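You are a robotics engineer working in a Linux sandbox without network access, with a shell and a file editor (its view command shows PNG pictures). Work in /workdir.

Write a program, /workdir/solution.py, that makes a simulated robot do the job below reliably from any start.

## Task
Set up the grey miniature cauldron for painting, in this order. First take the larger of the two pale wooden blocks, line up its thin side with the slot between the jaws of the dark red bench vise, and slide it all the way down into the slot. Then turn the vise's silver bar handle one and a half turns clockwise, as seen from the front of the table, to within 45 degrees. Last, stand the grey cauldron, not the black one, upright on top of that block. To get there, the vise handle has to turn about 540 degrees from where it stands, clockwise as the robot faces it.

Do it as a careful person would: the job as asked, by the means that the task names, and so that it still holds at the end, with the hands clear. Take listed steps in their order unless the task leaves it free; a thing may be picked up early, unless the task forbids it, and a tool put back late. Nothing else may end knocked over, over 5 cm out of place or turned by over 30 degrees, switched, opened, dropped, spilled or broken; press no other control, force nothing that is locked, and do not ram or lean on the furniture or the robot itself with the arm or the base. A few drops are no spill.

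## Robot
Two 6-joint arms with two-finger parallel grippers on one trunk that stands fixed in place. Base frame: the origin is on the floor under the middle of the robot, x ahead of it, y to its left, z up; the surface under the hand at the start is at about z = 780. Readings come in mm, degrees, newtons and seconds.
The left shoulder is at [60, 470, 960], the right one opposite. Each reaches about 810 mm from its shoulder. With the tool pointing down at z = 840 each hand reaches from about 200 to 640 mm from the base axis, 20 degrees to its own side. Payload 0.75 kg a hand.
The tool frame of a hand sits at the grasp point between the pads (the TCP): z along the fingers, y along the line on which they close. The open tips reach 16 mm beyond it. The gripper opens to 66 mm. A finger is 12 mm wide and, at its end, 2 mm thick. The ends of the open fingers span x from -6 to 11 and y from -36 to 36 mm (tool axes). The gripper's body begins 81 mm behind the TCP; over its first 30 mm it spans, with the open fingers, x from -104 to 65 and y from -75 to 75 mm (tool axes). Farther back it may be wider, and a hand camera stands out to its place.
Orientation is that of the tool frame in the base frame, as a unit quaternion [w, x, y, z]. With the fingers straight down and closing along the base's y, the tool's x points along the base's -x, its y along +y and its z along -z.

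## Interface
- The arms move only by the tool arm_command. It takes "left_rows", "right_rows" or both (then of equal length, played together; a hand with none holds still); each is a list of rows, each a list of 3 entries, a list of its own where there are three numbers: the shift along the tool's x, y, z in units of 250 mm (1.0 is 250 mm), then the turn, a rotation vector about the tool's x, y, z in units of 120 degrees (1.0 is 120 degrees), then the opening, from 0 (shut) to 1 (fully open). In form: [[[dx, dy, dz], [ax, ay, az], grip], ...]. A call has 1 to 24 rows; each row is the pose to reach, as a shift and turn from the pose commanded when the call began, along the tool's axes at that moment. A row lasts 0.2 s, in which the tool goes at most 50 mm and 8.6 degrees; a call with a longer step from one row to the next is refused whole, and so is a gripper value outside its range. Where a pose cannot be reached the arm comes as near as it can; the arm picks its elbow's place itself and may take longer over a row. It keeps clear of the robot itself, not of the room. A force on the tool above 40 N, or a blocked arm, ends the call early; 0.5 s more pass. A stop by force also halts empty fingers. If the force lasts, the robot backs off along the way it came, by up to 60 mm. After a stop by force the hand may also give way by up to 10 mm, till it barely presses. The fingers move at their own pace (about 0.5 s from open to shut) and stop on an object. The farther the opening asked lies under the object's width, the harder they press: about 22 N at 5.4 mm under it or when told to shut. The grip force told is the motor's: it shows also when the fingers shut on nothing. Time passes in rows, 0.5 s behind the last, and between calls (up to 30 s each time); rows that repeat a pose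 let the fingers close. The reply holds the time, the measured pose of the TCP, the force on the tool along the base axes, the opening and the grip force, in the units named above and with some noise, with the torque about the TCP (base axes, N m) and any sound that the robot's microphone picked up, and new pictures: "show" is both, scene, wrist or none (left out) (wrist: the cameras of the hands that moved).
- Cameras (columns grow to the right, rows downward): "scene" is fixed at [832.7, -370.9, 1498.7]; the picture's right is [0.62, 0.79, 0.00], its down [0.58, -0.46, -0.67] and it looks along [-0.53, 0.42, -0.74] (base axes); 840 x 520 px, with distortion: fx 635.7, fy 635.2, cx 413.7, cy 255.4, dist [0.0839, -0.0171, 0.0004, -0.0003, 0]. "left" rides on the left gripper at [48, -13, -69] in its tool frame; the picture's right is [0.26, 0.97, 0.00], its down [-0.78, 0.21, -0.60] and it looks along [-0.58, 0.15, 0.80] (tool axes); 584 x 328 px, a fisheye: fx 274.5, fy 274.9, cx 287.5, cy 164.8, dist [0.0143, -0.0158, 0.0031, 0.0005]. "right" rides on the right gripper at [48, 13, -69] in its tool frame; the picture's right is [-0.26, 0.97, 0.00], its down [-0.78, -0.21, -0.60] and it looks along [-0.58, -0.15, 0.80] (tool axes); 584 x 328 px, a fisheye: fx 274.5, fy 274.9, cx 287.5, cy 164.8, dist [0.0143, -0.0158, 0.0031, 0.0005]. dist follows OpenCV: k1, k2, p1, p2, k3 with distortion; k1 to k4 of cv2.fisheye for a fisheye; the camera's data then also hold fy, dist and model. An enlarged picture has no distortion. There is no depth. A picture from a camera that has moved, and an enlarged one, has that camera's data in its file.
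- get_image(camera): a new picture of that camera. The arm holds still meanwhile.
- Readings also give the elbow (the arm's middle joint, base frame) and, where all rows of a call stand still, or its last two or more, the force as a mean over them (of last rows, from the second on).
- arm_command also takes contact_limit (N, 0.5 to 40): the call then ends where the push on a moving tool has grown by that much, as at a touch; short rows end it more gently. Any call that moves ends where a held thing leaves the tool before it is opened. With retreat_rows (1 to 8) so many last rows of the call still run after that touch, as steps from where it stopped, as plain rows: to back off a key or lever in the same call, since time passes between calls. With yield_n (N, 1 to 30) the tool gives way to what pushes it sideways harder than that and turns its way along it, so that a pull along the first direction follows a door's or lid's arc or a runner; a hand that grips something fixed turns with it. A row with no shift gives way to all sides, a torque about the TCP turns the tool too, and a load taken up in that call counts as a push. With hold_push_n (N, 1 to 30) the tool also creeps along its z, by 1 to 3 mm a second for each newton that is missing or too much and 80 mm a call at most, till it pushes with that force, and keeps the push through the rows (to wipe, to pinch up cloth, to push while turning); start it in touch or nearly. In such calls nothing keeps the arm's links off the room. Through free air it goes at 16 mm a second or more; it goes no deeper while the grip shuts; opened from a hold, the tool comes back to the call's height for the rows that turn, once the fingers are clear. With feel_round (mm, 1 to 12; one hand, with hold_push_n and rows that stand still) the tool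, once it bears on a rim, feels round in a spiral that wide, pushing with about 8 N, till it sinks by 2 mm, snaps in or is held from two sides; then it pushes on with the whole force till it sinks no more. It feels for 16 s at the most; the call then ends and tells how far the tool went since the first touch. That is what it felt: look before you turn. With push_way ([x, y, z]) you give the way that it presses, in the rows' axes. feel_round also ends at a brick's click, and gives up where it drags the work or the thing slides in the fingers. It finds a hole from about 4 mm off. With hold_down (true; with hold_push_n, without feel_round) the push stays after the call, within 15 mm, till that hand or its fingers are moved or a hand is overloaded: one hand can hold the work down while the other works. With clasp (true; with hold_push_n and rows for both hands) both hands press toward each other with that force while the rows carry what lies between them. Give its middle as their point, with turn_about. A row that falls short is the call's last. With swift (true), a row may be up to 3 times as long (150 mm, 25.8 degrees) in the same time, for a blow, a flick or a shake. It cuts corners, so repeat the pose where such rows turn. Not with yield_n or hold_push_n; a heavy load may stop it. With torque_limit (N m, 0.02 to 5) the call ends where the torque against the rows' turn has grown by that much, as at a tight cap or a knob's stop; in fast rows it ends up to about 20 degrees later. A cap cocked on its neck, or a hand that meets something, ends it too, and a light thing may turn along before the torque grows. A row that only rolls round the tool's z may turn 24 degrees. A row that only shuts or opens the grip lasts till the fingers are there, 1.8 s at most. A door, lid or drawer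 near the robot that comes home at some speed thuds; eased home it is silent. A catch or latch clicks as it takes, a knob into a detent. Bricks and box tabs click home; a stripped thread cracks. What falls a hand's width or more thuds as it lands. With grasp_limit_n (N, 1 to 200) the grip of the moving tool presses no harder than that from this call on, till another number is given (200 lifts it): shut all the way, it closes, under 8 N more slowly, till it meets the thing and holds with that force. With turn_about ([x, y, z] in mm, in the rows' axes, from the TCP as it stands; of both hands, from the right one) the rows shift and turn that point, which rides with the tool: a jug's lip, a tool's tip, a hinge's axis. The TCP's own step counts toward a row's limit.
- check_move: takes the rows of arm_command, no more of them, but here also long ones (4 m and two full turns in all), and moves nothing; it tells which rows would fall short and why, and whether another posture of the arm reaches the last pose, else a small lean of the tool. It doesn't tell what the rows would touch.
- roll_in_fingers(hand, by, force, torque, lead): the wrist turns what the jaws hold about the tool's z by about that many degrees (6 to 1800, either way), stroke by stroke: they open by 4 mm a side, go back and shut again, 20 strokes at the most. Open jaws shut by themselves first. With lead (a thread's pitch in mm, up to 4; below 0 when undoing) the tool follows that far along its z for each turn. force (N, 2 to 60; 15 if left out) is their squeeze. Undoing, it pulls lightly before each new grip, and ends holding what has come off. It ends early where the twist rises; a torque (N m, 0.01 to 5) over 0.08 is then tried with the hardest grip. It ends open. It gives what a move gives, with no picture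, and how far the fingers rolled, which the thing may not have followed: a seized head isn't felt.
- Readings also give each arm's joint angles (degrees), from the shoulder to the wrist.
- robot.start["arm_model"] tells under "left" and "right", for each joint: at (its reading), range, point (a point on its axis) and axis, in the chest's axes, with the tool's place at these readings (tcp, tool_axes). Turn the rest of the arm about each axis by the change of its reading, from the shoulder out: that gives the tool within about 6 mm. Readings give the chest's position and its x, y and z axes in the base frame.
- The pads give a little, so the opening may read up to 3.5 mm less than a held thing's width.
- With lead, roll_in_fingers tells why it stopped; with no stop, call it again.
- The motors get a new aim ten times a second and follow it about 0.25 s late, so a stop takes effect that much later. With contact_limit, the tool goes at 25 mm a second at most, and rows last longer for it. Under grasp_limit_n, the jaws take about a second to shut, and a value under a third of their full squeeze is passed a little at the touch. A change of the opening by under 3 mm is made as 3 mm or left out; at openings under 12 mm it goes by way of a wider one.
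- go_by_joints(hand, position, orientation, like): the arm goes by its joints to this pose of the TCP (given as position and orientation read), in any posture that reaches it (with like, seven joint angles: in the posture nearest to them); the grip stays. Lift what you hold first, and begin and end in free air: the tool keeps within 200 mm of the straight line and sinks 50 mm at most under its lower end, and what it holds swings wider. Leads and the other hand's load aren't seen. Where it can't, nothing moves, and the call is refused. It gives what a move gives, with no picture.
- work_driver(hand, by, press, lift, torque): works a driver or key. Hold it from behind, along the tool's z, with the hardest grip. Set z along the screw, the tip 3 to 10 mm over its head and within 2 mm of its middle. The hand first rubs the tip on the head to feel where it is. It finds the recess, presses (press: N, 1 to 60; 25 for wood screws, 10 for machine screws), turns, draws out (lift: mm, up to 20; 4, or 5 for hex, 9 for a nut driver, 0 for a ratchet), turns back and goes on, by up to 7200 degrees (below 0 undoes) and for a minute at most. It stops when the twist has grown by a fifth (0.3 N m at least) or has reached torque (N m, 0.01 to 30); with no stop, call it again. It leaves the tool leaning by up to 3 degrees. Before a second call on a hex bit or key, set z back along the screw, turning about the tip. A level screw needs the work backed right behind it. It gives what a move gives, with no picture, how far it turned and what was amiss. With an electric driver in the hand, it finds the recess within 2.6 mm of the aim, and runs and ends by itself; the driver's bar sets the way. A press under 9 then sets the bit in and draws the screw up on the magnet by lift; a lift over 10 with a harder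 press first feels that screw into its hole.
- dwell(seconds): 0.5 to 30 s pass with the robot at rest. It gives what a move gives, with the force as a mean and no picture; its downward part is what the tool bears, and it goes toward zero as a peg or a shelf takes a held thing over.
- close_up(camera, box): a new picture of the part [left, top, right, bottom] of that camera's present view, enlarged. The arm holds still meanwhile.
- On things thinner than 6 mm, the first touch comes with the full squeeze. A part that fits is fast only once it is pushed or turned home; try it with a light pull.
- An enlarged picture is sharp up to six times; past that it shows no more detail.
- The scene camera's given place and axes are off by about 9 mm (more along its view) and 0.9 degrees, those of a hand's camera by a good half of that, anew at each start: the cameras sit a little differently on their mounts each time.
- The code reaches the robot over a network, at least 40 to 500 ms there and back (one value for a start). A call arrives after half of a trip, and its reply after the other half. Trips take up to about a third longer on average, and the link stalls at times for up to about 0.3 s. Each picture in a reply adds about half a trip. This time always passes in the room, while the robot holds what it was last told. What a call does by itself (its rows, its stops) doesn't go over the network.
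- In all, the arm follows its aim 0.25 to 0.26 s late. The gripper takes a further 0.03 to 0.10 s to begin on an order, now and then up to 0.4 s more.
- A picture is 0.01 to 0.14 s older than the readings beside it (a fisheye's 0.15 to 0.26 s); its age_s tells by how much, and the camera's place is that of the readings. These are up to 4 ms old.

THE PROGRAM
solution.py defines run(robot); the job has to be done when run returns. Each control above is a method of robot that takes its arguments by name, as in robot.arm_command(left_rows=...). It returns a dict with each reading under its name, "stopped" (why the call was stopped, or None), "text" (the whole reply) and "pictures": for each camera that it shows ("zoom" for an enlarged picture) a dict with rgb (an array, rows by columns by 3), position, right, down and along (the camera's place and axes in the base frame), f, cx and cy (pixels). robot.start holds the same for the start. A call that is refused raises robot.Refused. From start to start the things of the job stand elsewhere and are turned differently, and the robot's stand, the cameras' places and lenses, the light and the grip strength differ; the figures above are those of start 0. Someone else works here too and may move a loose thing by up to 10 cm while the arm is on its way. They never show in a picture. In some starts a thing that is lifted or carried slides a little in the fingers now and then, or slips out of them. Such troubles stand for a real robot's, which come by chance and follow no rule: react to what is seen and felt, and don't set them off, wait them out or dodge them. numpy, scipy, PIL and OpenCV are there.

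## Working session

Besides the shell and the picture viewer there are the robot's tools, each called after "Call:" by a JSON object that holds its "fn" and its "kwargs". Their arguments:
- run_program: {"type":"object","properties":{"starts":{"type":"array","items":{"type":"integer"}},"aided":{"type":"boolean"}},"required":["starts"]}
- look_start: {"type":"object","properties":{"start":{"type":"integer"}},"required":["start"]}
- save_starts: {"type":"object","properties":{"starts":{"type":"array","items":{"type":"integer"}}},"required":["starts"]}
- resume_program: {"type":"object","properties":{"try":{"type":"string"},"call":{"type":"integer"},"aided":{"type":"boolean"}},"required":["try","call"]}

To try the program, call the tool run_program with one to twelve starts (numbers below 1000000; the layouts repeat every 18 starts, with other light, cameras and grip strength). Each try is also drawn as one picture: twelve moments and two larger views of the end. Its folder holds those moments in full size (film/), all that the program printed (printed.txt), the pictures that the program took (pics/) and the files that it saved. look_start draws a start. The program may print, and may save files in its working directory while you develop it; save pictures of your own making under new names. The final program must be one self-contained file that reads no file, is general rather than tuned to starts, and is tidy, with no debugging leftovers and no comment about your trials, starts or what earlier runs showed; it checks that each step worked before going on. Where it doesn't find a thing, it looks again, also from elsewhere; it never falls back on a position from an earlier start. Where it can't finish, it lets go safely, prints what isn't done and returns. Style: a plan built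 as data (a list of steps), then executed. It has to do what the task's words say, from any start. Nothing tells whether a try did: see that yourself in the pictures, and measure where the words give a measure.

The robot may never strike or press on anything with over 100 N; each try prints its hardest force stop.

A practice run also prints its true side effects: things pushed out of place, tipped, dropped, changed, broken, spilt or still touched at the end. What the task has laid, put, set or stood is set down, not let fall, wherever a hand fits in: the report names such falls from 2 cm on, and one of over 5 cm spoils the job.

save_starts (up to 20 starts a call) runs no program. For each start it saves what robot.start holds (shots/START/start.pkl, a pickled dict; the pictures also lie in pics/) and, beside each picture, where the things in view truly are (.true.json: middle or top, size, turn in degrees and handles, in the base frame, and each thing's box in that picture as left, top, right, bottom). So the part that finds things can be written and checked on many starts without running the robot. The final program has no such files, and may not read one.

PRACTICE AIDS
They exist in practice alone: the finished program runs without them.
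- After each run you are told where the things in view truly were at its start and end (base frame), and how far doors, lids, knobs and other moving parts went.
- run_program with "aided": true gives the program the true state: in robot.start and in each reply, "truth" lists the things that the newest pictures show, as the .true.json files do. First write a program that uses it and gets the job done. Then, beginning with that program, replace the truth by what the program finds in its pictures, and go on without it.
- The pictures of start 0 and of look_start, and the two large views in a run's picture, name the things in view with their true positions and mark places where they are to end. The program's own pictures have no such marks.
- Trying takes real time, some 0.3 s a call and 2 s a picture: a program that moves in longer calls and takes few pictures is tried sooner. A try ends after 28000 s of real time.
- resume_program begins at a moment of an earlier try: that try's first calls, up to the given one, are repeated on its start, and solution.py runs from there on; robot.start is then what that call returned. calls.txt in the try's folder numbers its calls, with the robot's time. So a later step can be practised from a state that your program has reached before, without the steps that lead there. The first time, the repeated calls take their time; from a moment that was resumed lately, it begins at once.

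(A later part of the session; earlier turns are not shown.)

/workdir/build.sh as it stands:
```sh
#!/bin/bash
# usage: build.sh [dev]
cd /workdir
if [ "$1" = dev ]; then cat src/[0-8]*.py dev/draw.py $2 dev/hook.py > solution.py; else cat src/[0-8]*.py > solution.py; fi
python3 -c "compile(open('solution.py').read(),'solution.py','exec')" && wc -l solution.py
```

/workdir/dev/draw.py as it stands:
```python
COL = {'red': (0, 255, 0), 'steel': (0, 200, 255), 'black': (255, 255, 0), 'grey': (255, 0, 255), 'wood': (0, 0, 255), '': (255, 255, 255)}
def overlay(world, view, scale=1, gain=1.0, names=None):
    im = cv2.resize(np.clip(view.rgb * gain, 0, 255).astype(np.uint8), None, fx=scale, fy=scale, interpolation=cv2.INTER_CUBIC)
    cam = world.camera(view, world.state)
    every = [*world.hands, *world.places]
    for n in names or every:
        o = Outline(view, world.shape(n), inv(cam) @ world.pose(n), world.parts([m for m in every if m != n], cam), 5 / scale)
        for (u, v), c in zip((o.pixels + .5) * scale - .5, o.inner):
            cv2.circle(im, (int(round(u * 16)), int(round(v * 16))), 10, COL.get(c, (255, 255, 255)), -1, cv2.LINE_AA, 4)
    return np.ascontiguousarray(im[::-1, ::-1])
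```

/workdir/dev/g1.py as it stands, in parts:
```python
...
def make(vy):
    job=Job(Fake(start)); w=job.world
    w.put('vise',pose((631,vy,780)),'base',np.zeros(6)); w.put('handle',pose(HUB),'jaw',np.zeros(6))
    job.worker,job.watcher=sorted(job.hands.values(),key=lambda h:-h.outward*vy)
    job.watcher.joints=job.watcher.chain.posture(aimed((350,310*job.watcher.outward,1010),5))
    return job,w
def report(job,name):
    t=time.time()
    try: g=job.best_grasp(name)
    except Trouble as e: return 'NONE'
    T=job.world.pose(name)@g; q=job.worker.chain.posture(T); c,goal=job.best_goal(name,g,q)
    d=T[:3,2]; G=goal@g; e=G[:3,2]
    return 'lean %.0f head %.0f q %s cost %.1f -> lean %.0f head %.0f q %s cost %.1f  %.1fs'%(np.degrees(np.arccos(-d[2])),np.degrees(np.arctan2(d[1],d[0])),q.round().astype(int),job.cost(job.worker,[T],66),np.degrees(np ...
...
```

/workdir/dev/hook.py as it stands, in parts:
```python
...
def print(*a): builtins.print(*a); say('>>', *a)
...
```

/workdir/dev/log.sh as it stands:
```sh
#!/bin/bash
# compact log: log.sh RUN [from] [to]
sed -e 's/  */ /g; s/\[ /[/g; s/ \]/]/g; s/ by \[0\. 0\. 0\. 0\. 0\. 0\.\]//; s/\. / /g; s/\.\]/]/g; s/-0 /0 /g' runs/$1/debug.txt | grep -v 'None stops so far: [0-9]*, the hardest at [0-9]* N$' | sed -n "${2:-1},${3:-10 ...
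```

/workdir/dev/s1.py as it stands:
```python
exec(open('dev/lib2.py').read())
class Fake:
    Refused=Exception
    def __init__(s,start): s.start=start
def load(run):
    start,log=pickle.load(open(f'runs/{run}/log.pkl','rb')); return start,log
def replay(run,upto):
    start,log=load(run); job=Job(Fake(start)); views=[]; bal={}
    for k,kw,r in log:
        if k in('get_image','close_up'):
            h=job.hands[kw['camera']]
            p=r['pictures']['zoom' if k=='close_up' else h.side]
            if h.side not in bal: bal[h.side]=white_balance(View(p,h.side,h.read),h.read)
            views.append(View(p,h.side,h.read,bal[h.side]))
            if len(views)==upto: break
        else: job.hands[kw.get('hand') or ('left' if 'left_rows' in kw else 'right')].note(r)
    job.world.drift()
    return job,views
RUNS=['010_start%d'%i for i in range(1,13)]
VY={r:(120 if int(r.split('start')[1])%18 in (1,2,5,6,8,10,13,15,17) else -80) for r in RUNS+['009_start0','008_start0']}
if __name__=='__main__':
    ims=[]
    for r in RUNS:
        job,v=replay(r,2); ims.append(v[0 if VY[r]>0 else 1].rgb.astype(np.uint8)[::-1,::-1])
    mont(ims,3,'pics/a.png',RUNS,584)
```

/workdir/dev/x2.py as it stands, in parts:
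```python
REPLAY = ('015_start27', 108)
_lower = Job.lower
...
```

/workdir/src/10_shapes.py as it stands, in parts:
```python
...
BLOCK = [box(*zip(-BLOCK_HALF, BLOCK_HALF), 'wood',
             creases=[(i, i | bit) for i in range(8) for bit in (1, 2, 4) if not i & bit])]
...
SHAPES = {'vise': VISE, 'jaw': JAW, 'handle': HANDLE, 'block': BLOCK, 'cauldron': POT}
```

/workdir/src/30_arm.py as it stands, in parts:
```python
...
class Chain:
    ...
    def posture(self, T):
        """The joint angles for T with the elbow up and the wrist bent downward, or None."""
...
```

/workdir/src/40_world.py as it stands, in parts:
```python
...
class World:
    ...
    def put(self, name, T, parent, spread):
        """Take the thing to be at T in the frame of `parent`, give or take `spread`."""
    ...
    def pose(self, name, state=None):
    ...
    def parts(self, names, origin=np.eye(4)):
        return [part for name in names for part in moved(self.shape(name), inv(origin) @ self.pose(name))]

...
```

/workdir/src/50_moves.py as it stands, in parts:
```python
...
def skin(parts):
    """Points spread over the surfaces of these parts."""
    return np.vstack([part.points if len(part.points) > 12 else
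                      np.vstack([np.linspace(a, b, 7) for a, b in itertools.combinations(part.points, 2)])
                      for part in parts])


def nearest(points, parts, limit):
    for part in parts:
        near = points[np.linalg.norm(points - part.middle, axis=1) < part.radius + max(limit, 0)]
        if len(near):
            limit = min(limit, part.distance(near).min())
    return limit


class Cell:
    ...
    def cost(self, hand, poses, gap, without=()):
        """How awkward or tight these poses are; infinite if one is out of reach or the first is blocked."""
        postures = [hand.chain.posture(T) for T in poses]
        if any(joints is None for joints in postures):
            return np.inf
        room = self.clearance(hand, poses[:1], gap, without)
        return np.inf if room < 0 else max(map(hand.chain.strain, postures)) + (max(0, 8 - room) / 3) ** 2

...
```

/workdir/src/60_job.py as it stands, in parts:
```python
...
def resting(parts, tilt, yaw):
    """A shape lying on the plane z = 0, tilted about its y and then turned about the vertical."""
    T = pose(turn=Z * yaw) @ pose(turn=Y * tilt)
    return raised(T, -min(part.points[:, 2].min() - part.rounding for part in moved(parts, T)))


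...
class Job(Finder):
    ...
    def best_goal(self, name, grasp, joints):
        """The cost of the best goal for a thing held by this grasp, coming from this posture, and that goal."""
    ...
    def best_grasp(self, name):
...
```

Call:
{"fn": "resume_program", "kwargs": {"try": "015_start27", "call": 108, "aided": true}}

```text
start 27: the program crashed; ended at 198 s after 0 calls; force stops 0; side effects: cauldron grey is still touched; picture: runs/017_start27/film.png
truly, at the start (base frame, mm): wooden block middle [410.0, -50.0, 800.0], turned -90.0 degrees; vise jaws top [631.0, -80.0, 810.0], turned -90.0 degrees; vise handle middle [531.0, -80.0, 824.0], turned to 0.0 degrees (shut -1440.0, open 3720.0); miniature cauldron middle [410.0, -170.0, 804.0], turned -90.0 degrees; wooden disc middle [538.0, 180.0, 785.0], turned -90.0 degrees; short dowel middle [600.0, 112.0, 784.0], turned 2.0 degrees; grey cauldron bail middle [428.0, -170.0, 813.0], turned to -115.0 degrees (shut -115.0, open 115.0); short dowel middle [606.0, 92.0, 784.0], turned -1.0 degrees; short dowel middle [612.0, 72.0, 784.0], turned -4.0 degrees; vise jaw middle [605.0, -80.0, 824.0], slid to 0.0 (shut 31.0, open -12.0); craft stick middle [555.0, -150.0, 781.0], turned -2.0 degrees; craft stick middle [559.0, -166.0, 781.0], turned -1.0 degrees; craft stick middle [555.0, -182.0, 781.0], turned 1.0 degrees; blank card tag middle [525.0, -265.0, 780.0], turned -87.0 degrees; craft stick middle [559.0, -198.0, 781.0], turned 2.0 degrees; bamboo skewer middle [725.0, 136.0, 784.0], turned 1.0 degrees
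truly, at the end (base frame, mm): wooden block middle [632.0, -78.0, 830.0], turned -90.0 degrees; vise jaws top [631.0, -80.0, 810.0], turned -90.0 degrees; vise handle middle [536.0, -80.0, 824.0], turned to 548.4 degrees (shut -1440.0, open 3720.0); miniature cauldron middle [635.0, -79.0, 885.0], turned -149.0 degrees; grey cauldron bail middle [644.0, -94.0, 894.0], turned to -115.0 degrees (shut -115.0, open 115.0); vise jaw middle [610.0, -80.0, 824.0], slid to 4.6 (shut 31.0, open -12.0); short dowel middle [606.0, 92.0, 784.0], turned -1.0 degrees; short dowel middle [612.0, 72.0, 784.0], turned -4.0 degrees; short dowel middle [600.0, 112.0, 784.0], turned 2.0 degrees; wooden disc middle [538.0, 180.0, 785.0], turned -90.0 degrees; craft stick middle [555.0, -150.0, 781.0], turned -2.0 degrees; craft stick middle [559.0, -166.0, 781.0], turned -1.0 degrees; craft stick middle [555.0, -182.0, 781.0], turned 1.0 degrees; craft stick middle [559.0, -198.0, 781.0], turned 2.0 degrees; rubber stamp middle [600.0, -250.0, 818.0], turned -85.0 degrees; turntable plate middle [820.0, -80.0, 811.0], turned to -0.0 degrees (shut 0.0, open 360.0)
truly, parts that move: vise handle turns from -1440 (shut) to 3720 (open) degrees: 0 at the start, 0 to 548.4 on the way, 548.4 at the end; grey cauldron bail turns from -115 (shut) to 115 (open) degrees: -115 at the start, -115 to -115 on the way, -115 at the end; vise jaw slides from 31 (shut) to -12 (open) mm: 0 at the start, 0 to 4.6 on the way, 4.6 at the end; turntable plate turns from 0 (shut) to 360 (open) degrees: -0 at the start, -0 to -0 on the way, -0 at the end
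y")["run"](Robot())
  File "solution.py", line 1381, in run
    try: _run(Spy(robot))
         ~~~~^^^^^^^^^^^^
  File "solution.py", line 1243, in run
    step.do(job, *step.things)
    ~~~~~~~^^^^^^^^^^^^^^^^^^^
  File "solution.py", line 1134, in fetch
    self.lay(name)
    ~~~~~~~~^^^^^^
  File "solution.py", line 1333, in <lambda>
    setattr(cls, name, lambda s, *a, **k: f(old, s, *a, **k))
                                          ~^^^^^^^^^^^^^^^^^
  File "solution.py", line 1375, in _f
    say('==', _n, *[x for x in a if isinstance(x, (str, float))], 'call', DEV['calls']); r = old(s, *a, **k)
                                                                                             ~~~^^^^^^^^^^^^
  File "solution.py", line 1121, in lay
    if self.lower(name, np.multiply(load.slack, 1 + attempt / 6)):
       ~~~~~~~~~~^^^^^^^^^^^^^^^^^^^^^^^^^^^^^^^^^^^^^^^^^^^^^^^^
  File "solution.py", line 1333, in <lambda>
    setattr(cls, name, lambda s, *a, **k: f(old, s, *a, **k))
                                          ~^^^^^^^^^^^^^^^^^
  File "solution.py", line 1375, in _f
    say('==', _n, *[x for x in a if isinstance(x, (str, float))], 'call', DEV['calls']); r = old(s, *a, **k)
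                                                                                             ~~~^^^^^^^^^^^^
  File "solution.py", line 1272, in lower
    self.move(hand, [self.tool_for(name, raised(self.miss(name)[0], 12))], 4); self.examine(name)
    ~~~~~~~~~^^^^^^^^^^^^^^^^^^^^^^^^^^^^^^^^^^^^^^^^^^^^^^^^^^^^^^^^^^^^^^^^
  File "solution.py", line 793, in move
    done = path is not None and hand.follow(np.array(path) - self.world.state[self.world.slots[hand.side]], free)
                                ~~~~~~~~~~~^^^^^^^^^^^^^^^^^^^^^^^^^^^^^^^^^^^^^^^^^^^^^^^^^^^^^^^^^^^^^^^^^^^^^^
  File "solution.py", line 1333, in <lambda>
    setattr(cls, name, lambda s, *a, **k: f(old, s, *a, **k))
                                          ~^^^^^^^^^^^^^^^^^
  File "solution.py", line 1364, in _
    flush(); ok = old(s, postures, *a, **k)
                  ~~~^^^^^^^^^^^^^^^^^^^^^^
  File "solution.py", line 520, in follow
    done = self.command(aims + aims[-1:])
  File "solution.py", line 544, in command
    reply = self.robot.arm_command(**limits)
  File "solution.py", line 1316, in g
    if s.old: name, kw, r = s.old.pop(0); assert name == k, (name, k, DEV['calls'])
                                                 ^^^^^^^^^
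AssertionError: ('get_image', 'arm_command', 106)
```

```bash
cd /workdir; sed -i "s/'015_start27', 108/'015_start27', 105/" dev/x2.py; ./build.sh dev dev/x2.py
```

```text
1384 solution.py
```

Call:
{"fn": "resume_program", "kwargs": {"try": "015_start27", "call": 105, "aided": true}}

```text
start 27: the program ran to its end; ended at 319 s after 97 calls; force stops 0; side effects: cauldron grey is still touched; picture: runs/018_start27/film.png
truly, at the start (base frame, mm): wooden block middle [410.0, -50.0, 800.0], turned -90.0 degrees; vise jaws top [631.0, -80.0, 810.0], turned -90.0 degrees; vise handle middle [531.0, -80.0, 824.0], turned to 0.0 degrees (shut -1440.0, open 3720.0); miniature cauldron middle [410.0, -170.0, 804.0], turned -90.0 degrees; wooden disc middle [538.0, 180.0, 785.0], turned -90.0 degrees; short dowel middle [600.0, 112.0, 784.0], turned 2.0 degrees; grey cauldron bail middle [428.0, -170.0, 813.0], turned to -115.0 degrees (shut -115.0, open 115.0); short dowel middle [606.0, 92.0, 784.0], turned -1.0 degrees; short dowel middle [612.0, 72.0, 784.0], turned -4.0 degrees; vise jaw middle [605.0, -80.0, 824.0], slid to 0.0 (shut 31.0, open -12.0); craft stick middle [555.0, -150.0, 781.0], turned -2.0 degrees; craft stick middle [559.0, -166.0, 781.0], turned -1.0 degrees; craft stick middle [555.0, -182.0, 781.0], turned 1.0 degrees; blank card tag middle [525.0, -265.0, 780.0], turned -87.0 degrees; craft stick middle [559.0, -198.0, 781.0], turned 2.0 degrees; bamboo skewer middle [725.0, 136.0, 784.0], turned 1.0 degrees
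truly, at the end (base frame, mm): wooden block middle [634.0, -80.0, 830.0], turned -90.0 degrees; vise jaws top [631.0, -80.0, 810.0], turned -90.0 degrees; vise handle middle [536.0, -80.0, 824.0], turned to 548.4 degrees (shut -1440.0, open 3720.0); miniature cauldron middle [636.0, -76.0, 874.0], turned -149.0 degrees; grey cauldron bail middle [645.0, -91.0, 883.0], turned to -115.0 degrees (shut -115.0, open 115.0); vise jaw middle [610.0, -80.0, 824.0], slid to 4.6 (shut 31.0, open -12.0); short dowel middle [606.0, 92.0, 784.0], turned -1.0 degrees; short dowel middle [612.0, 72.0, 784.0], turned -4.0 degrees; short dowel middle [600.0, 112.0, 784.0], turned 2.0 degrees; craft stick middle [555.0, -150.0, 781.0], turned -2.0 degrees; wooden disc middle [538.0, 180.0, 785.0], turned -90.0 degrees; craft stick middle [559.0, -166.0, 781.0], turned -1.0 degrees; craft stick middle [555.0, -182.0, 781.0], turned 1.0 degrees; craft stick middle [559.0, -198.0, 781.0], turned 2.0 degrees; rubber stamp middle [600.0, -250.0, 818.0], turned -85.0 degrees; turntable plate middle [820.0, -80.0, 811.0], turned to -0.0 degrees (shut 0.0, open 360.0)
truly, parts that move: vise handle turns from -1440 (shut) to 3720 (open) degrees: 0 at the start, 0 to 548.4 on the way, 548.4 at the end; grey cauldron bail turns from -115 (shut) to 115 (open) degrees: -115 at the start, -115 to -115 on the way, -115 at the end; vise jaw slides from 31 (shut) to -12 (open) mm: 0 at the start, 0 to 4.6 on the way, 4.6 at the end; turntable plate turns from 0 (shut) to 360 (open) degrees: -0 at the start, -0 to -0 on the way, -0 at the end; sanding disc turns from 0 (shut) to 360 (open) degrees: 0 at the start, 0 to 0 on the way, 0 at the end
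T 0: (-1.0 0.1 9.1)s (-1.5 0.3 6.6)s (-0.7 -0.7 6.6)s (0.7 -2.7 6.1)s (0.7 -2.7 5.8)s (0.5 -2.6 5.6)d (-0.1 -2.7 3.3)d (1.1 -2.4 1.7)s (-1.0 -0.6 0.4)s (-1.1 -0.7 0.0)s (-0.7 -1.0 -0.4)s (-0.4 -1.7 -0.4)L (-1.1 -1.8 -0.2)s (-0.4 -1.7 0.1)L (-0.8 -2.0 -0.2)s (2.1 -4.8 -0.1)s (2.1 -4.8 -0.4)s (2.0 -4.5 -0.2)s (0.2 -0.9 -0.0)L (-0.4 -1.2 -0.2) [636.0, -79.0, 874.0]
T 1.5: (-0.5 0.6 12.8)s (0.5 -0.7 12.4)s (1.3 -1.8 12.1)d (1.9 -1.5 12.4)d (1.7 -2.0 9.3)d (1.6 -2.2 7.4)d (1.5 -2.3 5.3)d (2.0 -2.1 5.0)d (2.3 -2.3 3.4)s (2.2 -2.3 3.0)s (1.2 -1.5 3.0)d (2.5 -0.9 3.4)s (1.2 0.9 3.5)d (0.9 1.0 1.8)d (0.9 0.9 0.0)s (0.9 1.0 -0.1)L (0.5 0.9 0.4)s (1.5 0.9 0.2)L (0.8 0.3 0.1)s (1.7 0.4 0.1)L [637.0, -78.0, 874.0]
T -1.5: (-0.0 -2.3 12.1)s (0.4 -1.7 10.5)s (-0.4 -0.2 10.6)s (-2.1 1.7 9.5)d (-2.0 1.6 6.9)d (-2.1 1.7 3.2)d (-2.2 1.7 -0.5)s (-2.2 1.9 -0.6)s (-2.0 1.9 -0.6)L (-2.6 1.6 -0.3)s (-1.8 1.5 -0.6)L (-2.3 1.3 -0.3)s (-1.7 1.4 0.0)L (-2.3 1.2 -0.3)s (-1.4 0.9 -0.0)L (-2.0 0.7 -0.4) [634.0, -78.0, 874.0]
T 0: (-1.6 -0.2 9.5)s (-1.5 0.1 9.8)s (0.1 -1.9 10.1)d (0.8 -1.8 10.4)s (0.6 -1.8 9.9)d (0.4 -2.2 7.8)d (1.0 -2.1 7.1)s (-0.5 -0.6 6.8)d (-0.0 -0.5 6.2)d (0.0 1.0 5.6)d (0.8 1.9 5.6)s (-0.1 1.6 4.5)d (-0.4 1.4 2.8)d (0.9 2.0 3.2)s (0.4 2.4 2.7)d (0.5 2.1 0.1)L (-0.1 2.0 0.2) [636.0, -76.0, 874.0]
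END 318.5 calls 202 cpu 82.6
```

```bash
cd /workdir; for r in runs/01[45]_start*; do r=${r#runs/}; dev/log.sh $r | awk -v r=$r '/== take/{t=1} /grip . 0 ->/{if(t)f=1} /== release|Setback/{f=0;t=0} f && /^ (block|cauldron) 0/{s=$0; sub(/.*by \[/,"",s); sub(/\].*/,"",s); n=split(s,a," "); if(n==6 && (a[1]^2+a[2]^2+a[3]^2>4 || a[4]^2+a[5]^2+a[6]^2>6)) print r, $0}' | cut -c1-130; done; echo; for n in block cauldron; do echo $n search; grep -h "^ *$n .*trial" runs/01[45]*/debug.txt | awk '{print $2}' | sort | uniq -c | awk '{printf "%s:%s ", $2,$1}'; echo; echo $n inspect;  for r in runs/01[45]*; do awk "/== inspect $n/{f=1} f && /^ *$n /{printf \"%s \", \$2; f=0}" $r/debug.txt; done; echo; done
```

```text
014_start1  block 0.21 at [2.1 0.1 48.5] [-0.1 -0.6 0] true [2 0 50] yaw 1.0 tilt 1
014_start1  cauldron 0.54 by [-1.8 0.7 0.6 0 -0.1 0] at [-223.5 -89.7 43.6] [0 0 -1.2] true [-223 -90 43] yaw 0.0 tilt 0
014_start1  block 0.25 at [2.8 0.8 49.2] [-0.1 0.1 0.8] true [2 0 50] yaw 1.0 tilt 0
014_start1  block 0.26 at [2.8 0.8 49.2] [-0.1 0.1 0.8] true [2 0 50] yaw 1.0 tilt 0
014_start5  block 0.17 at [1.1 -0.1 48.5] [-0.3 0 -0.3] true [1 0 50] yaw 1.0 tilt 0
014_start5  cauldron 0.50 by [-0.6 1.9 -0.2 0.2 0 -0] at [-224.6 -90.5 41.9] [0.4 0.2 -1.3] true [-224 -89 42] yaw -1.0 tilt 0
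014_start5  block 0.26 at [1.3 0.3 49.3] [0.1 0.2 0.4] true [1 0 50] yaw 1.0 tilt 0
014_start5  block 0.28 at [1.4 0.4 49.3] [0.2 0.1 0.4] true [1 0 50] yaw 0.0 tilt 0
014_start5  block 0.21 at [1.5 0.5 49.2] [0.2 0 0.3] true [1 0 50] yaw 0.0 tilt 0
015_start18  block 0.67 by [0.1 0.1 -3.8 0.3 0.6 0.2] at [-2.3 -0.9 94.1] [0.1 1.1 -0.1] true [-3 1 94] yaw 1.0 tilt 1
015_start18  block 0.35 by [0.2 -0.1 -1.6 0.1 3.6 0] at [-1.1 -0.1 50.6] [0.2 3.1 0.1] true [-2 0 50] yaw 0.0 tilt 1
015_start19  block 0.76 by [-1.8 -1.1 -0.2 0.1 0.4 -0.4] at [-221.1 28.8 39.8] [0.1 0.5 0.3] true [-222 29 40] yaw 0.0 tilt 0
015_start19  block 0.24 at [0.7 -1.3 48.6] [-0.4 0 -0.3] true [1 -2 50] yaw 0.0 tilt 0
015_start22  cauldron 0.60 by [1.2 1.5 1.3 -0.3 0.3 0.1] at [-219.3 -90 43.8] [-0.8 0.5 1.5] true [-220 -90 44] yaw 0.0 tilt 0
015_start23  block 0.15 at [1.6 -0.9 48.5] [-0.2 -0.3 0] true [1 -1 50] yaw 1.0 tilt 1
015_start23  block 0.28 at [1.7 -0.9 49.3] [-0.3 0.7 0.4] true [1 -1 50] yaw 1.0 tilt 0
015_start23  block 0.29 at [1.7 -0.9 49.3] [-0.3 0.6 0.4] true [1 -1 50] yaw 1.0 tilt 0
015_start24  block 0.05 at [1.6 -0.9 48.7] [-0.2 0 -0.1] true [2 -1 50] yaw 1.0 tilt 0
015_start24  block 0.27 at [2.1 -0.6 49.3] [0 0.3 0.5] true [2 -1 50] yaw 1.0 tilt 0
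015_start24  block 0.15 at [2.1 -0.6 49.3] [0 0.3 0.5] true [2 -1 50] yaw 1.0 tilt 0
015_start27  block 0.62 by [0.6 -3.6 -0.7 -0.3 -0.2 -0.1] at [-0.7 -2.8 97.3] [-0.5 0.3 0] true [-2 0 98] yaw 0.0 tilt 0
015_start27  cauldron 0.63 by [-0.7 -1.7 1 0.1 0.4 -0.1] at [-274.4 -15.5 44.4] [0 1.5 160.4] true [-274 -15 45] yaw -19.0 tilt 1
015_start27  cauldron 0.42 by [-0.4 -1.6 1.3 -0.4 0 -0.4] at [-1.9 0.1 114.6] [0.3 0.2 119.2] true [-2 0 115] yaw -60.0 tilt 0
015_start4  cauldron 0.39 by [-0.1 1.1 1.9 0.4 -0.1 -0.2] at [3.9 1.4 115] [-0.4 0.8 -60.4] true [3 2 116] yaw -62.0 tilt 1

block search
0.38:1 0.39:3 0.42:1 0.44:1 0.48:1 0.53:1 0.54:1 0.55:1 0.57:4 0.58:1 0.59:1 0.60:3 0.63:2 0.64:1 0.65:1 0.67:2 0.68:2 
block inspect
0.56 0.49 0.58 0.52 0.53 0.58 0.65 0.59 0.58 0.57 0.45 0.54 0.55 
cauldron search
0.39:2 0.40:2 0.46:2 0.50:3 0.52:4 0.53:4 0.56:4 0.57:8 0.58:1 0.59:10 0.61:10 0.62:2 0.64:3 0.65:4 
cauldron inspect
0.68 0.69 0.66 0.67 0.69 0.69 0.66 0.67 0.72 0.72 0.72 0.72 0.73 0.72 0.70 0.69 0.71 0.70 0.70 0.69 0.67 0.67 0.68 0.66 0.68 0.68 
```

```bash
cd /workdir; cat dev/g1.py; cat dev/draw.py | head -30
```

```text
exec(open('dev/s1.py').read().split("RUNS=")[0])
start,log=load('011_start0')
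def make(vy):
    job=Job(Fake(start)); w=job.world
    w.put('vise',pose((631,vy,780)),'base',np.zeros(6)); w.put('handle',pose(HUB),'jaw',np.zeros(6))
    job.worker,job.watcher=sorted(job.hands.values(),key=lambda h:-h.outward*vy)
    job.watcher.joints=job.watcher.chain.posture(aimed((350,310*job.watcher.outward,1010),5))
    return job,w
def report(job,name):
    t=time.time()
    try: g=job.best_grasp(name)
    except Trouble as e: return 'NONE'
    T=job.world.pose(name)@g; q=job.worker.chain.posture(T); c,goal=job.best_goal(name,g,q)
    d=T[:3,2]; G=goal@g; e=G[:3,2]
    return 'lean %.0f head %.0f q %s cost %.1f -> lean %.0f head %.0f q %s cost %.1f  %.1fs'%(np.degrees(np.arccos(-d[2])),np.degrees(np.arctan2(d[1],d[0])),q.round().astype(int),job.cost(job.worker,[T],66),np.degrees(np.arccos(-e[2])),np.degrees(np.arctan2(e[1],e[0])),job.worker.chain.posture(G).round().astype(int),c,time.time()-t)
if __name__=='__main__':
  for vy in(-80,120):
    job,w=make(vy)
    w.put('block',pose((-221,30,20)),'vise',np.zeros(6)); w.put('cauldron',pose((-221,-90,24)),'vise',np.zeros(6))
    print('block',report(job,'block'))
    for tilt,yaw in ((0,45),(0,-45),(0,90),(90,0),(90,30),(90,60)):
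        w.put('block',pose((-221,30,0))@resting(BLOCK,tilt,yaw),'vise',np.zeros(6)); print('  ',tilt,yaw,report(job,'block'))
    w.put('block',pose((1,0,50)),'vise',np.zeros(6))
    print('pot',report(job,'cauldron'))
    job.world.put('cauldron',pose((-221,-90,24)),'vise',np.zeros(6))
    print('strokes',[round(job.clearance(job.worker,[w.pose('jaw')@pushing(a,1)],0.,('handle','jaw')),1) for a in range(-113,127,20)],[round(job.worker.chain.strain(job.worker.chain.posture(w.pose('jaw')@pushing(a,1))),1) for a in range(-113,127,20)])
COL = {'red': (0, 255, 0), 'steel': (0, 200, 255), 'black': (255, 255, 0), 'grey': (255, 0, 255), 'wood': (0, 0, 255), '': (255, 255, 255)}
def overlay(world, view, scale=1, gain=1.0, names=None):
    im = cv2.resize(np.clip(view.rgb * gain, 0, 255).astype(np.uint8), None, fx=scale, fy=scale, interpolation=cv2.INTER_CUBIC)
    cam = world.camera(view, world.state)
    every = [*world.hands, *world.places]
    for n in names or every:
        o = Outline(view, world.shape(n), inv(cam) @ world.pose(n), world.parts([m for m in every if m != n], cam), 5 / scale)
        for (u, v), c in zip((o.pixels + .5) * scale - .5, o.inner):
            cv2.circle(im, (int(round(u * 16)), int(round(v * 16))), 10, COL.get(c, (255, 255, 255)), -1, cv2.LINE_AA, 4)
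    return np.ascontiguousarray(im[::-1, ::-1])
```

```bash
cd /workdir; cat > dev/g2.py <<'E'
exec(open('dev/g1.py').read().split("if __name__")[0])
rng=np.random.default_rng(0)
def trial(name,tilt,vy,n=20):
    job,w=make(vy); out=[]; t=time.time()
    w.put('block',pose((1,0,50)),'vise',np.zeros(6))
    if name=='block': w.put('cauldron',pose((-221,-90,24)),'vise',np.zeros(6))
    while len(out)<n:
        c=np.array([-221,30 if name=='block' else -90])+rng.uniform(-100,100,2)
        S=resting(SHAPES[name],tilt,rng.uniform(0,360))
        if name=='cauldron': S=S@pose(turn=Z*rng.uniform(0,360))
        w.put(name,pose((*c,0))@S,'vise',np.zeros(6))
        if nearest(skin(w.parts([name])),w.parts([k for k in w.places if k!=name]),30)<8: continue
        try:
            g=job.best_grasp(name); T=w.pose(name)@g
            out.append(job.cost(job.worker,[T,T@pose(-45*Z)],66)+job.best_goal(name,g,job.worker.chain.posture(T))[0])
        except Trouble: out.append(np.inf)
    out=np.array(out); print(name,tilt,vy,'none',np.isinf(out).sum(),'of',n,'costs',np.sort(out)[[n//4,n//2,3*n//4,n-2]].round(0),'%.1fs each'%((time.time()-t)/n),flush=True)
vy=int(sys.argv[1])
for name,tilt in (('block',0),('block',90),('cauldron',0),('cauldron',37),('cauldron',98)): trial(name,tilt,vy)
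E
export OMP_NUM_THREADS=1; python3 dev/g2.py -80 > tmp/o1 & python3 dev/g2.py 120 > tmp/o2; wait; cat tmp/o1 tmp/o2
```

```text
block 0 -80 none 3 of 20 costs [ 6. 10. 16. inf] 1.5s each
block 90 -80 none 2 of 20 costs [10. 10. 12. inf] 1.9s each
cauldron 0 -80 none 0 of 20 costs [4. 4. 5. 5.] 6.2s each
cauldron 37 -80 none 0 of 20 costs [3. 3. 5. 6.] 3.1s each
cauldron 98 -80 none 20 of 20 costs [inf inf inf inf] 0.2s each
block 0 120 none 1 of 20 costs [ 3.  5.  7. 10.] 1.7s each
block 90 120 none 1 of 20 costs [ 7.  8.  8. 12.] 2.5s each
cauldron 0 120 none 0 of 20 costs [3. 3. 3. 4.] 4.2s each
cauldron 37 120 none 2 of 20 costs [ 3.  4.  5. inf] 2.6s each
cauldron 98 120 none 20 of 20 costs [inf inf inf inf] 0.3s each
```

```bash
cd /workdir; cat > dev/g3.py <<'E'
exec(open('dev/g1.py').read().split("if __name__")[0])
rng=np.random.default_rng(1); vy=int(sys.argv[1]); job,w=make(vy); out=[]
w.put('cauldron',pose((-221,-90,24)),'vise',np.zeros(6))
while len(out)<50:
    a=rng.uniform(0,2*np.pi); c=np.array([-221,30])+rng.uniform(50,100)*np.array([np.cos(a),np.sin(a)]); yaw=rng.uniform(-30,30)
    w.put('block',pose((*c,0))@resting(BLOCK,0,yaw),'vise',np.zeros(6))
    if nearest(skin(w.parts(['block'])),w.parts([k for k in w.places if k!='block']),30)<10: continue
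    r=report(job,'block'); out.append(r)
    if r=='NONE' or float(r.split('cost ')[1].split()[0])>4 or 'lean 40' not in r[:8]: print(vy,c.round(),round(yaw),r[:75])
E
export OMP_NUM_THREADS=1; python3 dev/g3.py -80 > tmp/o1 & python3 dev/g3.py 120 > tmp/o2; wait; cat tmp/o1 tmp/o2
```

```text
-80 [-318.   23.] -21 lean 50 head -21 q [ 77  43  86 -53  72 126] cost 0.2 -> lean 50 head 0 q [
-80 [-159.    9.] -5 lean 50 head -5 q [ 58  43  85 -67  48 109] cost 0.2 -> lean 50 head 0 q [ 
-80 [-188.  -32.] 3 NONE
-80 [-264.  108.] -12 lean 50 head -12 q [ 74  56  60 -54  71 108] cost 1.1 -> lean 50 head 0 q [
-80 [-275.   46.] -6 lean 50 head -6 q [ 73  42  89 -62  58 118] cost 0.1 -> lean 50 head 0 q [ 
-80 [-203.   90.] 15 lean 50 head 15 q [ 64  44  83 -71  38 102] cost 0.2 -> lean 50 head 0 q [ 
-80 [-235.  103.] 29 lean 50 head 29 q [ 65  40  92 -82  27 106] cost 0.3 -> lean 50 head 0 q [ 
-80 [-231.   87.] 28 lean 50 head 28 q [ 64  38  95 -86  26 110] cost 0.3 -> lean 50 head 0 q [ 
-80 [-277.   24.] 7 lean 50 head 7 q [ 71  34 104 -76  45 122] cost 0.0 -> lean 50 head 0 q [ 4
-80 [-274.   -5.] 20 lean 50 head 20 q [ 66  28 118 -98  33 133] cost 0.0 -> lean 50 head 0 q [ 
-80 [-296.   25.] 15 lean 50 head 15 q [ 72  31 110 -83  40 126] cost 0.0 -> lean 50 head 0 q [ 
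-80 [-167.  103.] 11 lean 50 head 11 q [ 62  50  71 -63  42  94] cost 0.6 -> lean 50 head 0 q [ 
-80 [-207.  -28.] 18 NONE
-80 [-202.   80.] 21 lean 50 head 21 q [ 62  41  90 -78  31 105] cost 0.1 -> lean 50 head 0 q [ 
-80 [-161.  -42.] -2 lean 45 head -2 q [ 53  35  98 -68  39 107] cost 3.2 -> lean 45 head 0 q [ 
-80 [-229.   80.] 9 lean 50 head 9 q [ 67  43  85 -69  45 108] cost 0.2 -> lean 50 head 0 q [ 4
-80 [-203.  110.] 18 lean 50 head 18 q [ 64  46  80 -69  36  98] cost 0.3 -> lean 50 head 0 q [ 
-80 [-165.   17.] -1 lean 50 head -1 q [ 59  43  87 -69  45 109] cost 0.1 -> lean 50 head 0 q [ 
-80 [-165.  -14.] 5 lean 45 head 5 q [ 54  36  96 -68  35 103] cost 0.2 -> lean 45 head 0 q [ 4
-80 [-219.  118.] -17 lean 40 head -17 q [ 67  65  35 -41  79  93] cost 7.4 -> lean 40 head 0 q [
-80 [-195.  -16.] 20 lean 40 head 20 q [ 53  30 105 -65  23  90] cost 5.9 -> lean 40 head 0 q [ 
-80 [-186.   89.] -11 lean 50 head -11 q [ 66  57  57 -55  65 101] cost 1.4 -> lean 50 head 0 q [
-80 [-242.  -25.] -6 lean 50 head -6 q [ 66  34 104 -71  50 124] cost 0.4 -> lean 50 head 0 q [ 
-80 [-158.   32.] -5 lean 50 head -5 q [ 60  47  78 -64  50 106] cost 0.3 -> lean 50 head 0 q [ 
-80 [-157.   80.] -7 lean 50 head -7 q [ 62  56  59 -57  59  98] cost 1.2 -> lean 50 head 0 q [ 
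-80 [-166.  -30.] 19 lean 45 head 19 q [ 50  32 106 -84  21 107] cost 1.3 -> lean 45 head 0 q [ 
-80 [-263.   95.] -18 lean 50 head -18 q [ 74  57  58 -52  76 110] cost 1.3 -> lean 50 head 0 q [
-80 [-159.   28.] -15 lean 50 head -15 q [ 61  50  70 -59  60 107] cost 0.6 -> lean 50 head 0 q [
-80 [-165.   58.] 16 lean 50 head 16 q [ 58  42  87 -75  32 103] cost 0.1 -> lean 50 head 0 q [ 
-80 [-239.  -23.] -7 lean 50 head -7 q [ 66  35 102 -70  51 124] cost 0.3 -> lean 50 head 0 q [ 
-80 [-294.   70.] -3 lean 50 head -3 q [ 76  43  86 -62  58 116] cost 0.2 -> lean 50 head 0 q [ 
-80 [-300.  -18.] 14 lean 50 head 14 q [ 71  27 119 -89  40 133] cost 0.0 -> lean 50 head 0 q [ 
-80 [-269.   84.] -8 lean 50 head -8 q [ 74  49  74 -58  64 112] cost 0.5 -> lean 50 head 0 q [ 
-80 [-175.   68.] -13 lean 50 head -13 q [ 64  55  61 -56  64 103] cost 1.0 -> lean 50 head 0 q [
-80 [-247.   90.] 5 lean 50 head 5 q [ 70  45  81 -65  51 108] cost 0.3 -> lean 50 head 0 q [ 4
-80 [-281.   34.] -22 lean 50 head -22 q [ 74  47  78 -53  72 121] cost 0.3 -> lean 50 head 0 q [
-80 [-310.   27.] -12 lean 50 head -12 q [ 77  40  92 -58  64 124] cost 0.1 -> lean 50 head 0 q [
-80 [-189.  -16.] 14 lean 40 head 14 q [ 53  32 102 -62  27  91] cost 4.1 -> lean 40 head 0 q [ 
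-80 [-194.   94.] -16 lean 50 head -16 q [ 67  61  49 -53  72 101] cost 3.0 -> lean 50 head 0 q [
-80 [-183.  -28.] 28 lean 45 head 28 q [  48   29  111 -102   14  116] cost 4.3 -> lean 45 head 
-80 [-281.  -30.] 1 lean 50 head 1 q [ 70  30 113 -77  47 130] cost 0.0 -> lean 50 head 0 q [ 4
-80 [-246.   95.] 26 lean 50 head 26 q [ 66  39  94 -82  30 109] cost 0.1 -> lean 50 head 0 q [ 
-80 [-191.  125.] 15 lean 50 head 15 q [ 64  50  71 -63  40  93] cost 0.6 -> lean 50 head 0 q [ 
-80 [-273.   93.] -7 lean 50 head -7 q [ 74  50  72 -57  64 111] cost 0.5 -> lean 50 head 0 q [ 
-80 [-276.   81.] -29 lean 45 head -29 q [ 73  58  53 -44  84 113] cost 1.9 -> lean 45 head 0 q [
-80 [-319.   34.] -13 lean 50 head -13 q [ 78  41  90 -57  66 124] cost 0.1 -> lean 50 head 0 q [
-80 [-179.    1.] -12 lean 50 head -12 q [ 61  44  85 -64  55 113] cost 0.2 -> lean 50 head 0 q [
-80 [-292.  -26.] 8 lean 50 head 8 q [ 70  28 117 -83  43 132] cost 0.0 -> lean 50 head 0 q [ 4
-80 [-278.   97.] -28 lean 45 head -28 q [ 73  62  45 -44  86 110] cost 3.8 -> lean 45 head 0 q [
-80 [-286.   52.] -1 lean 50 head -1 q [ 74  40  91 -64  55 118] cost 0.1 -> lean 50 head 0 q [ 
120 [-318.   23.] -21 lean 45 head -21 q [  67   18  132 -100   31  137] cost 0.0 -> lean 45 head
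120 [-188.  -32.] 3 NONE
120 [-264.  108.] -12 lean 45 head -12 q [  52   15  139 -111   29  144] cost 0.1 -> lean 45 head
120 [-207.  -28.] 18 NONE
120 [-219.  118.] -17 lean 45 head -17 q [  41   17  135 -130   22  149] cost 1.2 -> lean 45 head
120 [-195.  -16.] 20 lean 40 head 20 q [ 58  40  86 -49  56 107] cost 5.1 -> lean 40 head 0 q [ 
120 [-186.   89.] -11 lean 45 head -11 q [  44   23  124 -105   23  131] cost 0.7 -> lean 45 head
120 [-157.   80.] -7 lean 45 head -7 q [ 43  26 116 -93  24 121] cost 0.6 -> lean 45 head 0 q [ 
120 [-263.   95.] -18 lean 45 head -18 q [  51   15  138 -120   26  147] cost 0.5 -> lean 45 head
120 [-159.   28.] -15 lean 45 head -15 q [ 46  29 110 -90  22 113] cost 1.0 -> lean 45 head 0 q [
120 [-239.  -23.] -7 lean 45 head -7 q [ 62  30 108 -74  37 115] cost 0.4 -> lean 45 head 0 q [ 
120 [-269.   84.] -8 lean 45 head -8 q [ 57  18 134 -97  33 138] cost 0.0 -> lean 45 head 0 q [ 
120 [-175.   68.] -13 lean 45 head -13 q [  44   25  119 -101   22  125] cost 1.0 -> lean 45 head
120 [-281.   34.] -22 lean 45 head -22 q [  59   19  131 -107   27  138] cost 0.3 -> lean 45 head
120 [-194.   94.] -16 lean 45 head -16 q [  42   21  127 -118   21  139] cost 1.3 -> lean 45 head
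120 [-273.   93.] -7 lean 45 head -7 q [ 57  17 135 -98  33 139] cost 0.0 -> lean 45 head 0 q [ 
120 [-276.   81.] -29 lean 45 head -29 q [  50   14  140 -140   23  157] cost 1.6 -> lean 45 head
120 [-179.    1.] -12 lean 45 head -12 q [ 52  31 107 -81  27 111] cost 0.2 -> lean 45 head 0 q [
120 [-278.   97.] -28 lean 45 head -28 q [  48   13  143 -143   24  160] cost 1.7 -> lean 45 head
```

```bash
cd /workdir; for r in runs/012* runs/01[45]_start*; do r=${r#runs/}; echo "$r $(dev/log.sh $r | awk '/== end lay/{f=1;n=0} f && /^ (block|cauldron) /{printf "%s:%s ", substr($1,1,1),$2; if(++n==2)f=0}')"; done | tr '\n' ';'; cp -r src tmp/src_015
```

```text
012_start0 b:0.63 b:0.77 c:0.06 c:0.16 ;012_start1 b:0.67 b:0.68 c:0.24 c:0.22 ;012_start2 b:0.56 b:0.72 c:0.21 c:0.13 ;012_start3 b:0.68 b:0.72 c:0.16 c:0.23 ;014_start1 b:0.61 b:0.67 c:0.55 c:0.60 ;014_start4 ;014_start5 b:0.61 b:0.73 c:0.57 c:0.62 ;014_start7 b:0.63 b:0.61 c:0.47 c:0.61 ;015_start18 b:0.61 b:0.74 c:0.45 c:0.60 ;015_start19 b:0.64 b:0.66 c:0.53 c:0.63 ;015_start20 b:0.68 b:0.71 ;015_start21 b:0.71 b:0.73 c:0.54 c:0.79 ;015_start22 b:0.69 b:0.74 c:0.49 c:0.62 ;015_start23 b:0.56 b:0.71 c:0.54 c:0.63 ;015_start24 b:0.55 b:0.79 c:0.55 c:0.65 ;015_start26 b:0.56 b:0.75 c:0.58 c:0.62 ;015_start27 b:0.70 b:0.70 c:0.51 c:0.66 ;015_start4 b:0.63 b:0.70 c:0.52 c:0.60 ;
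```

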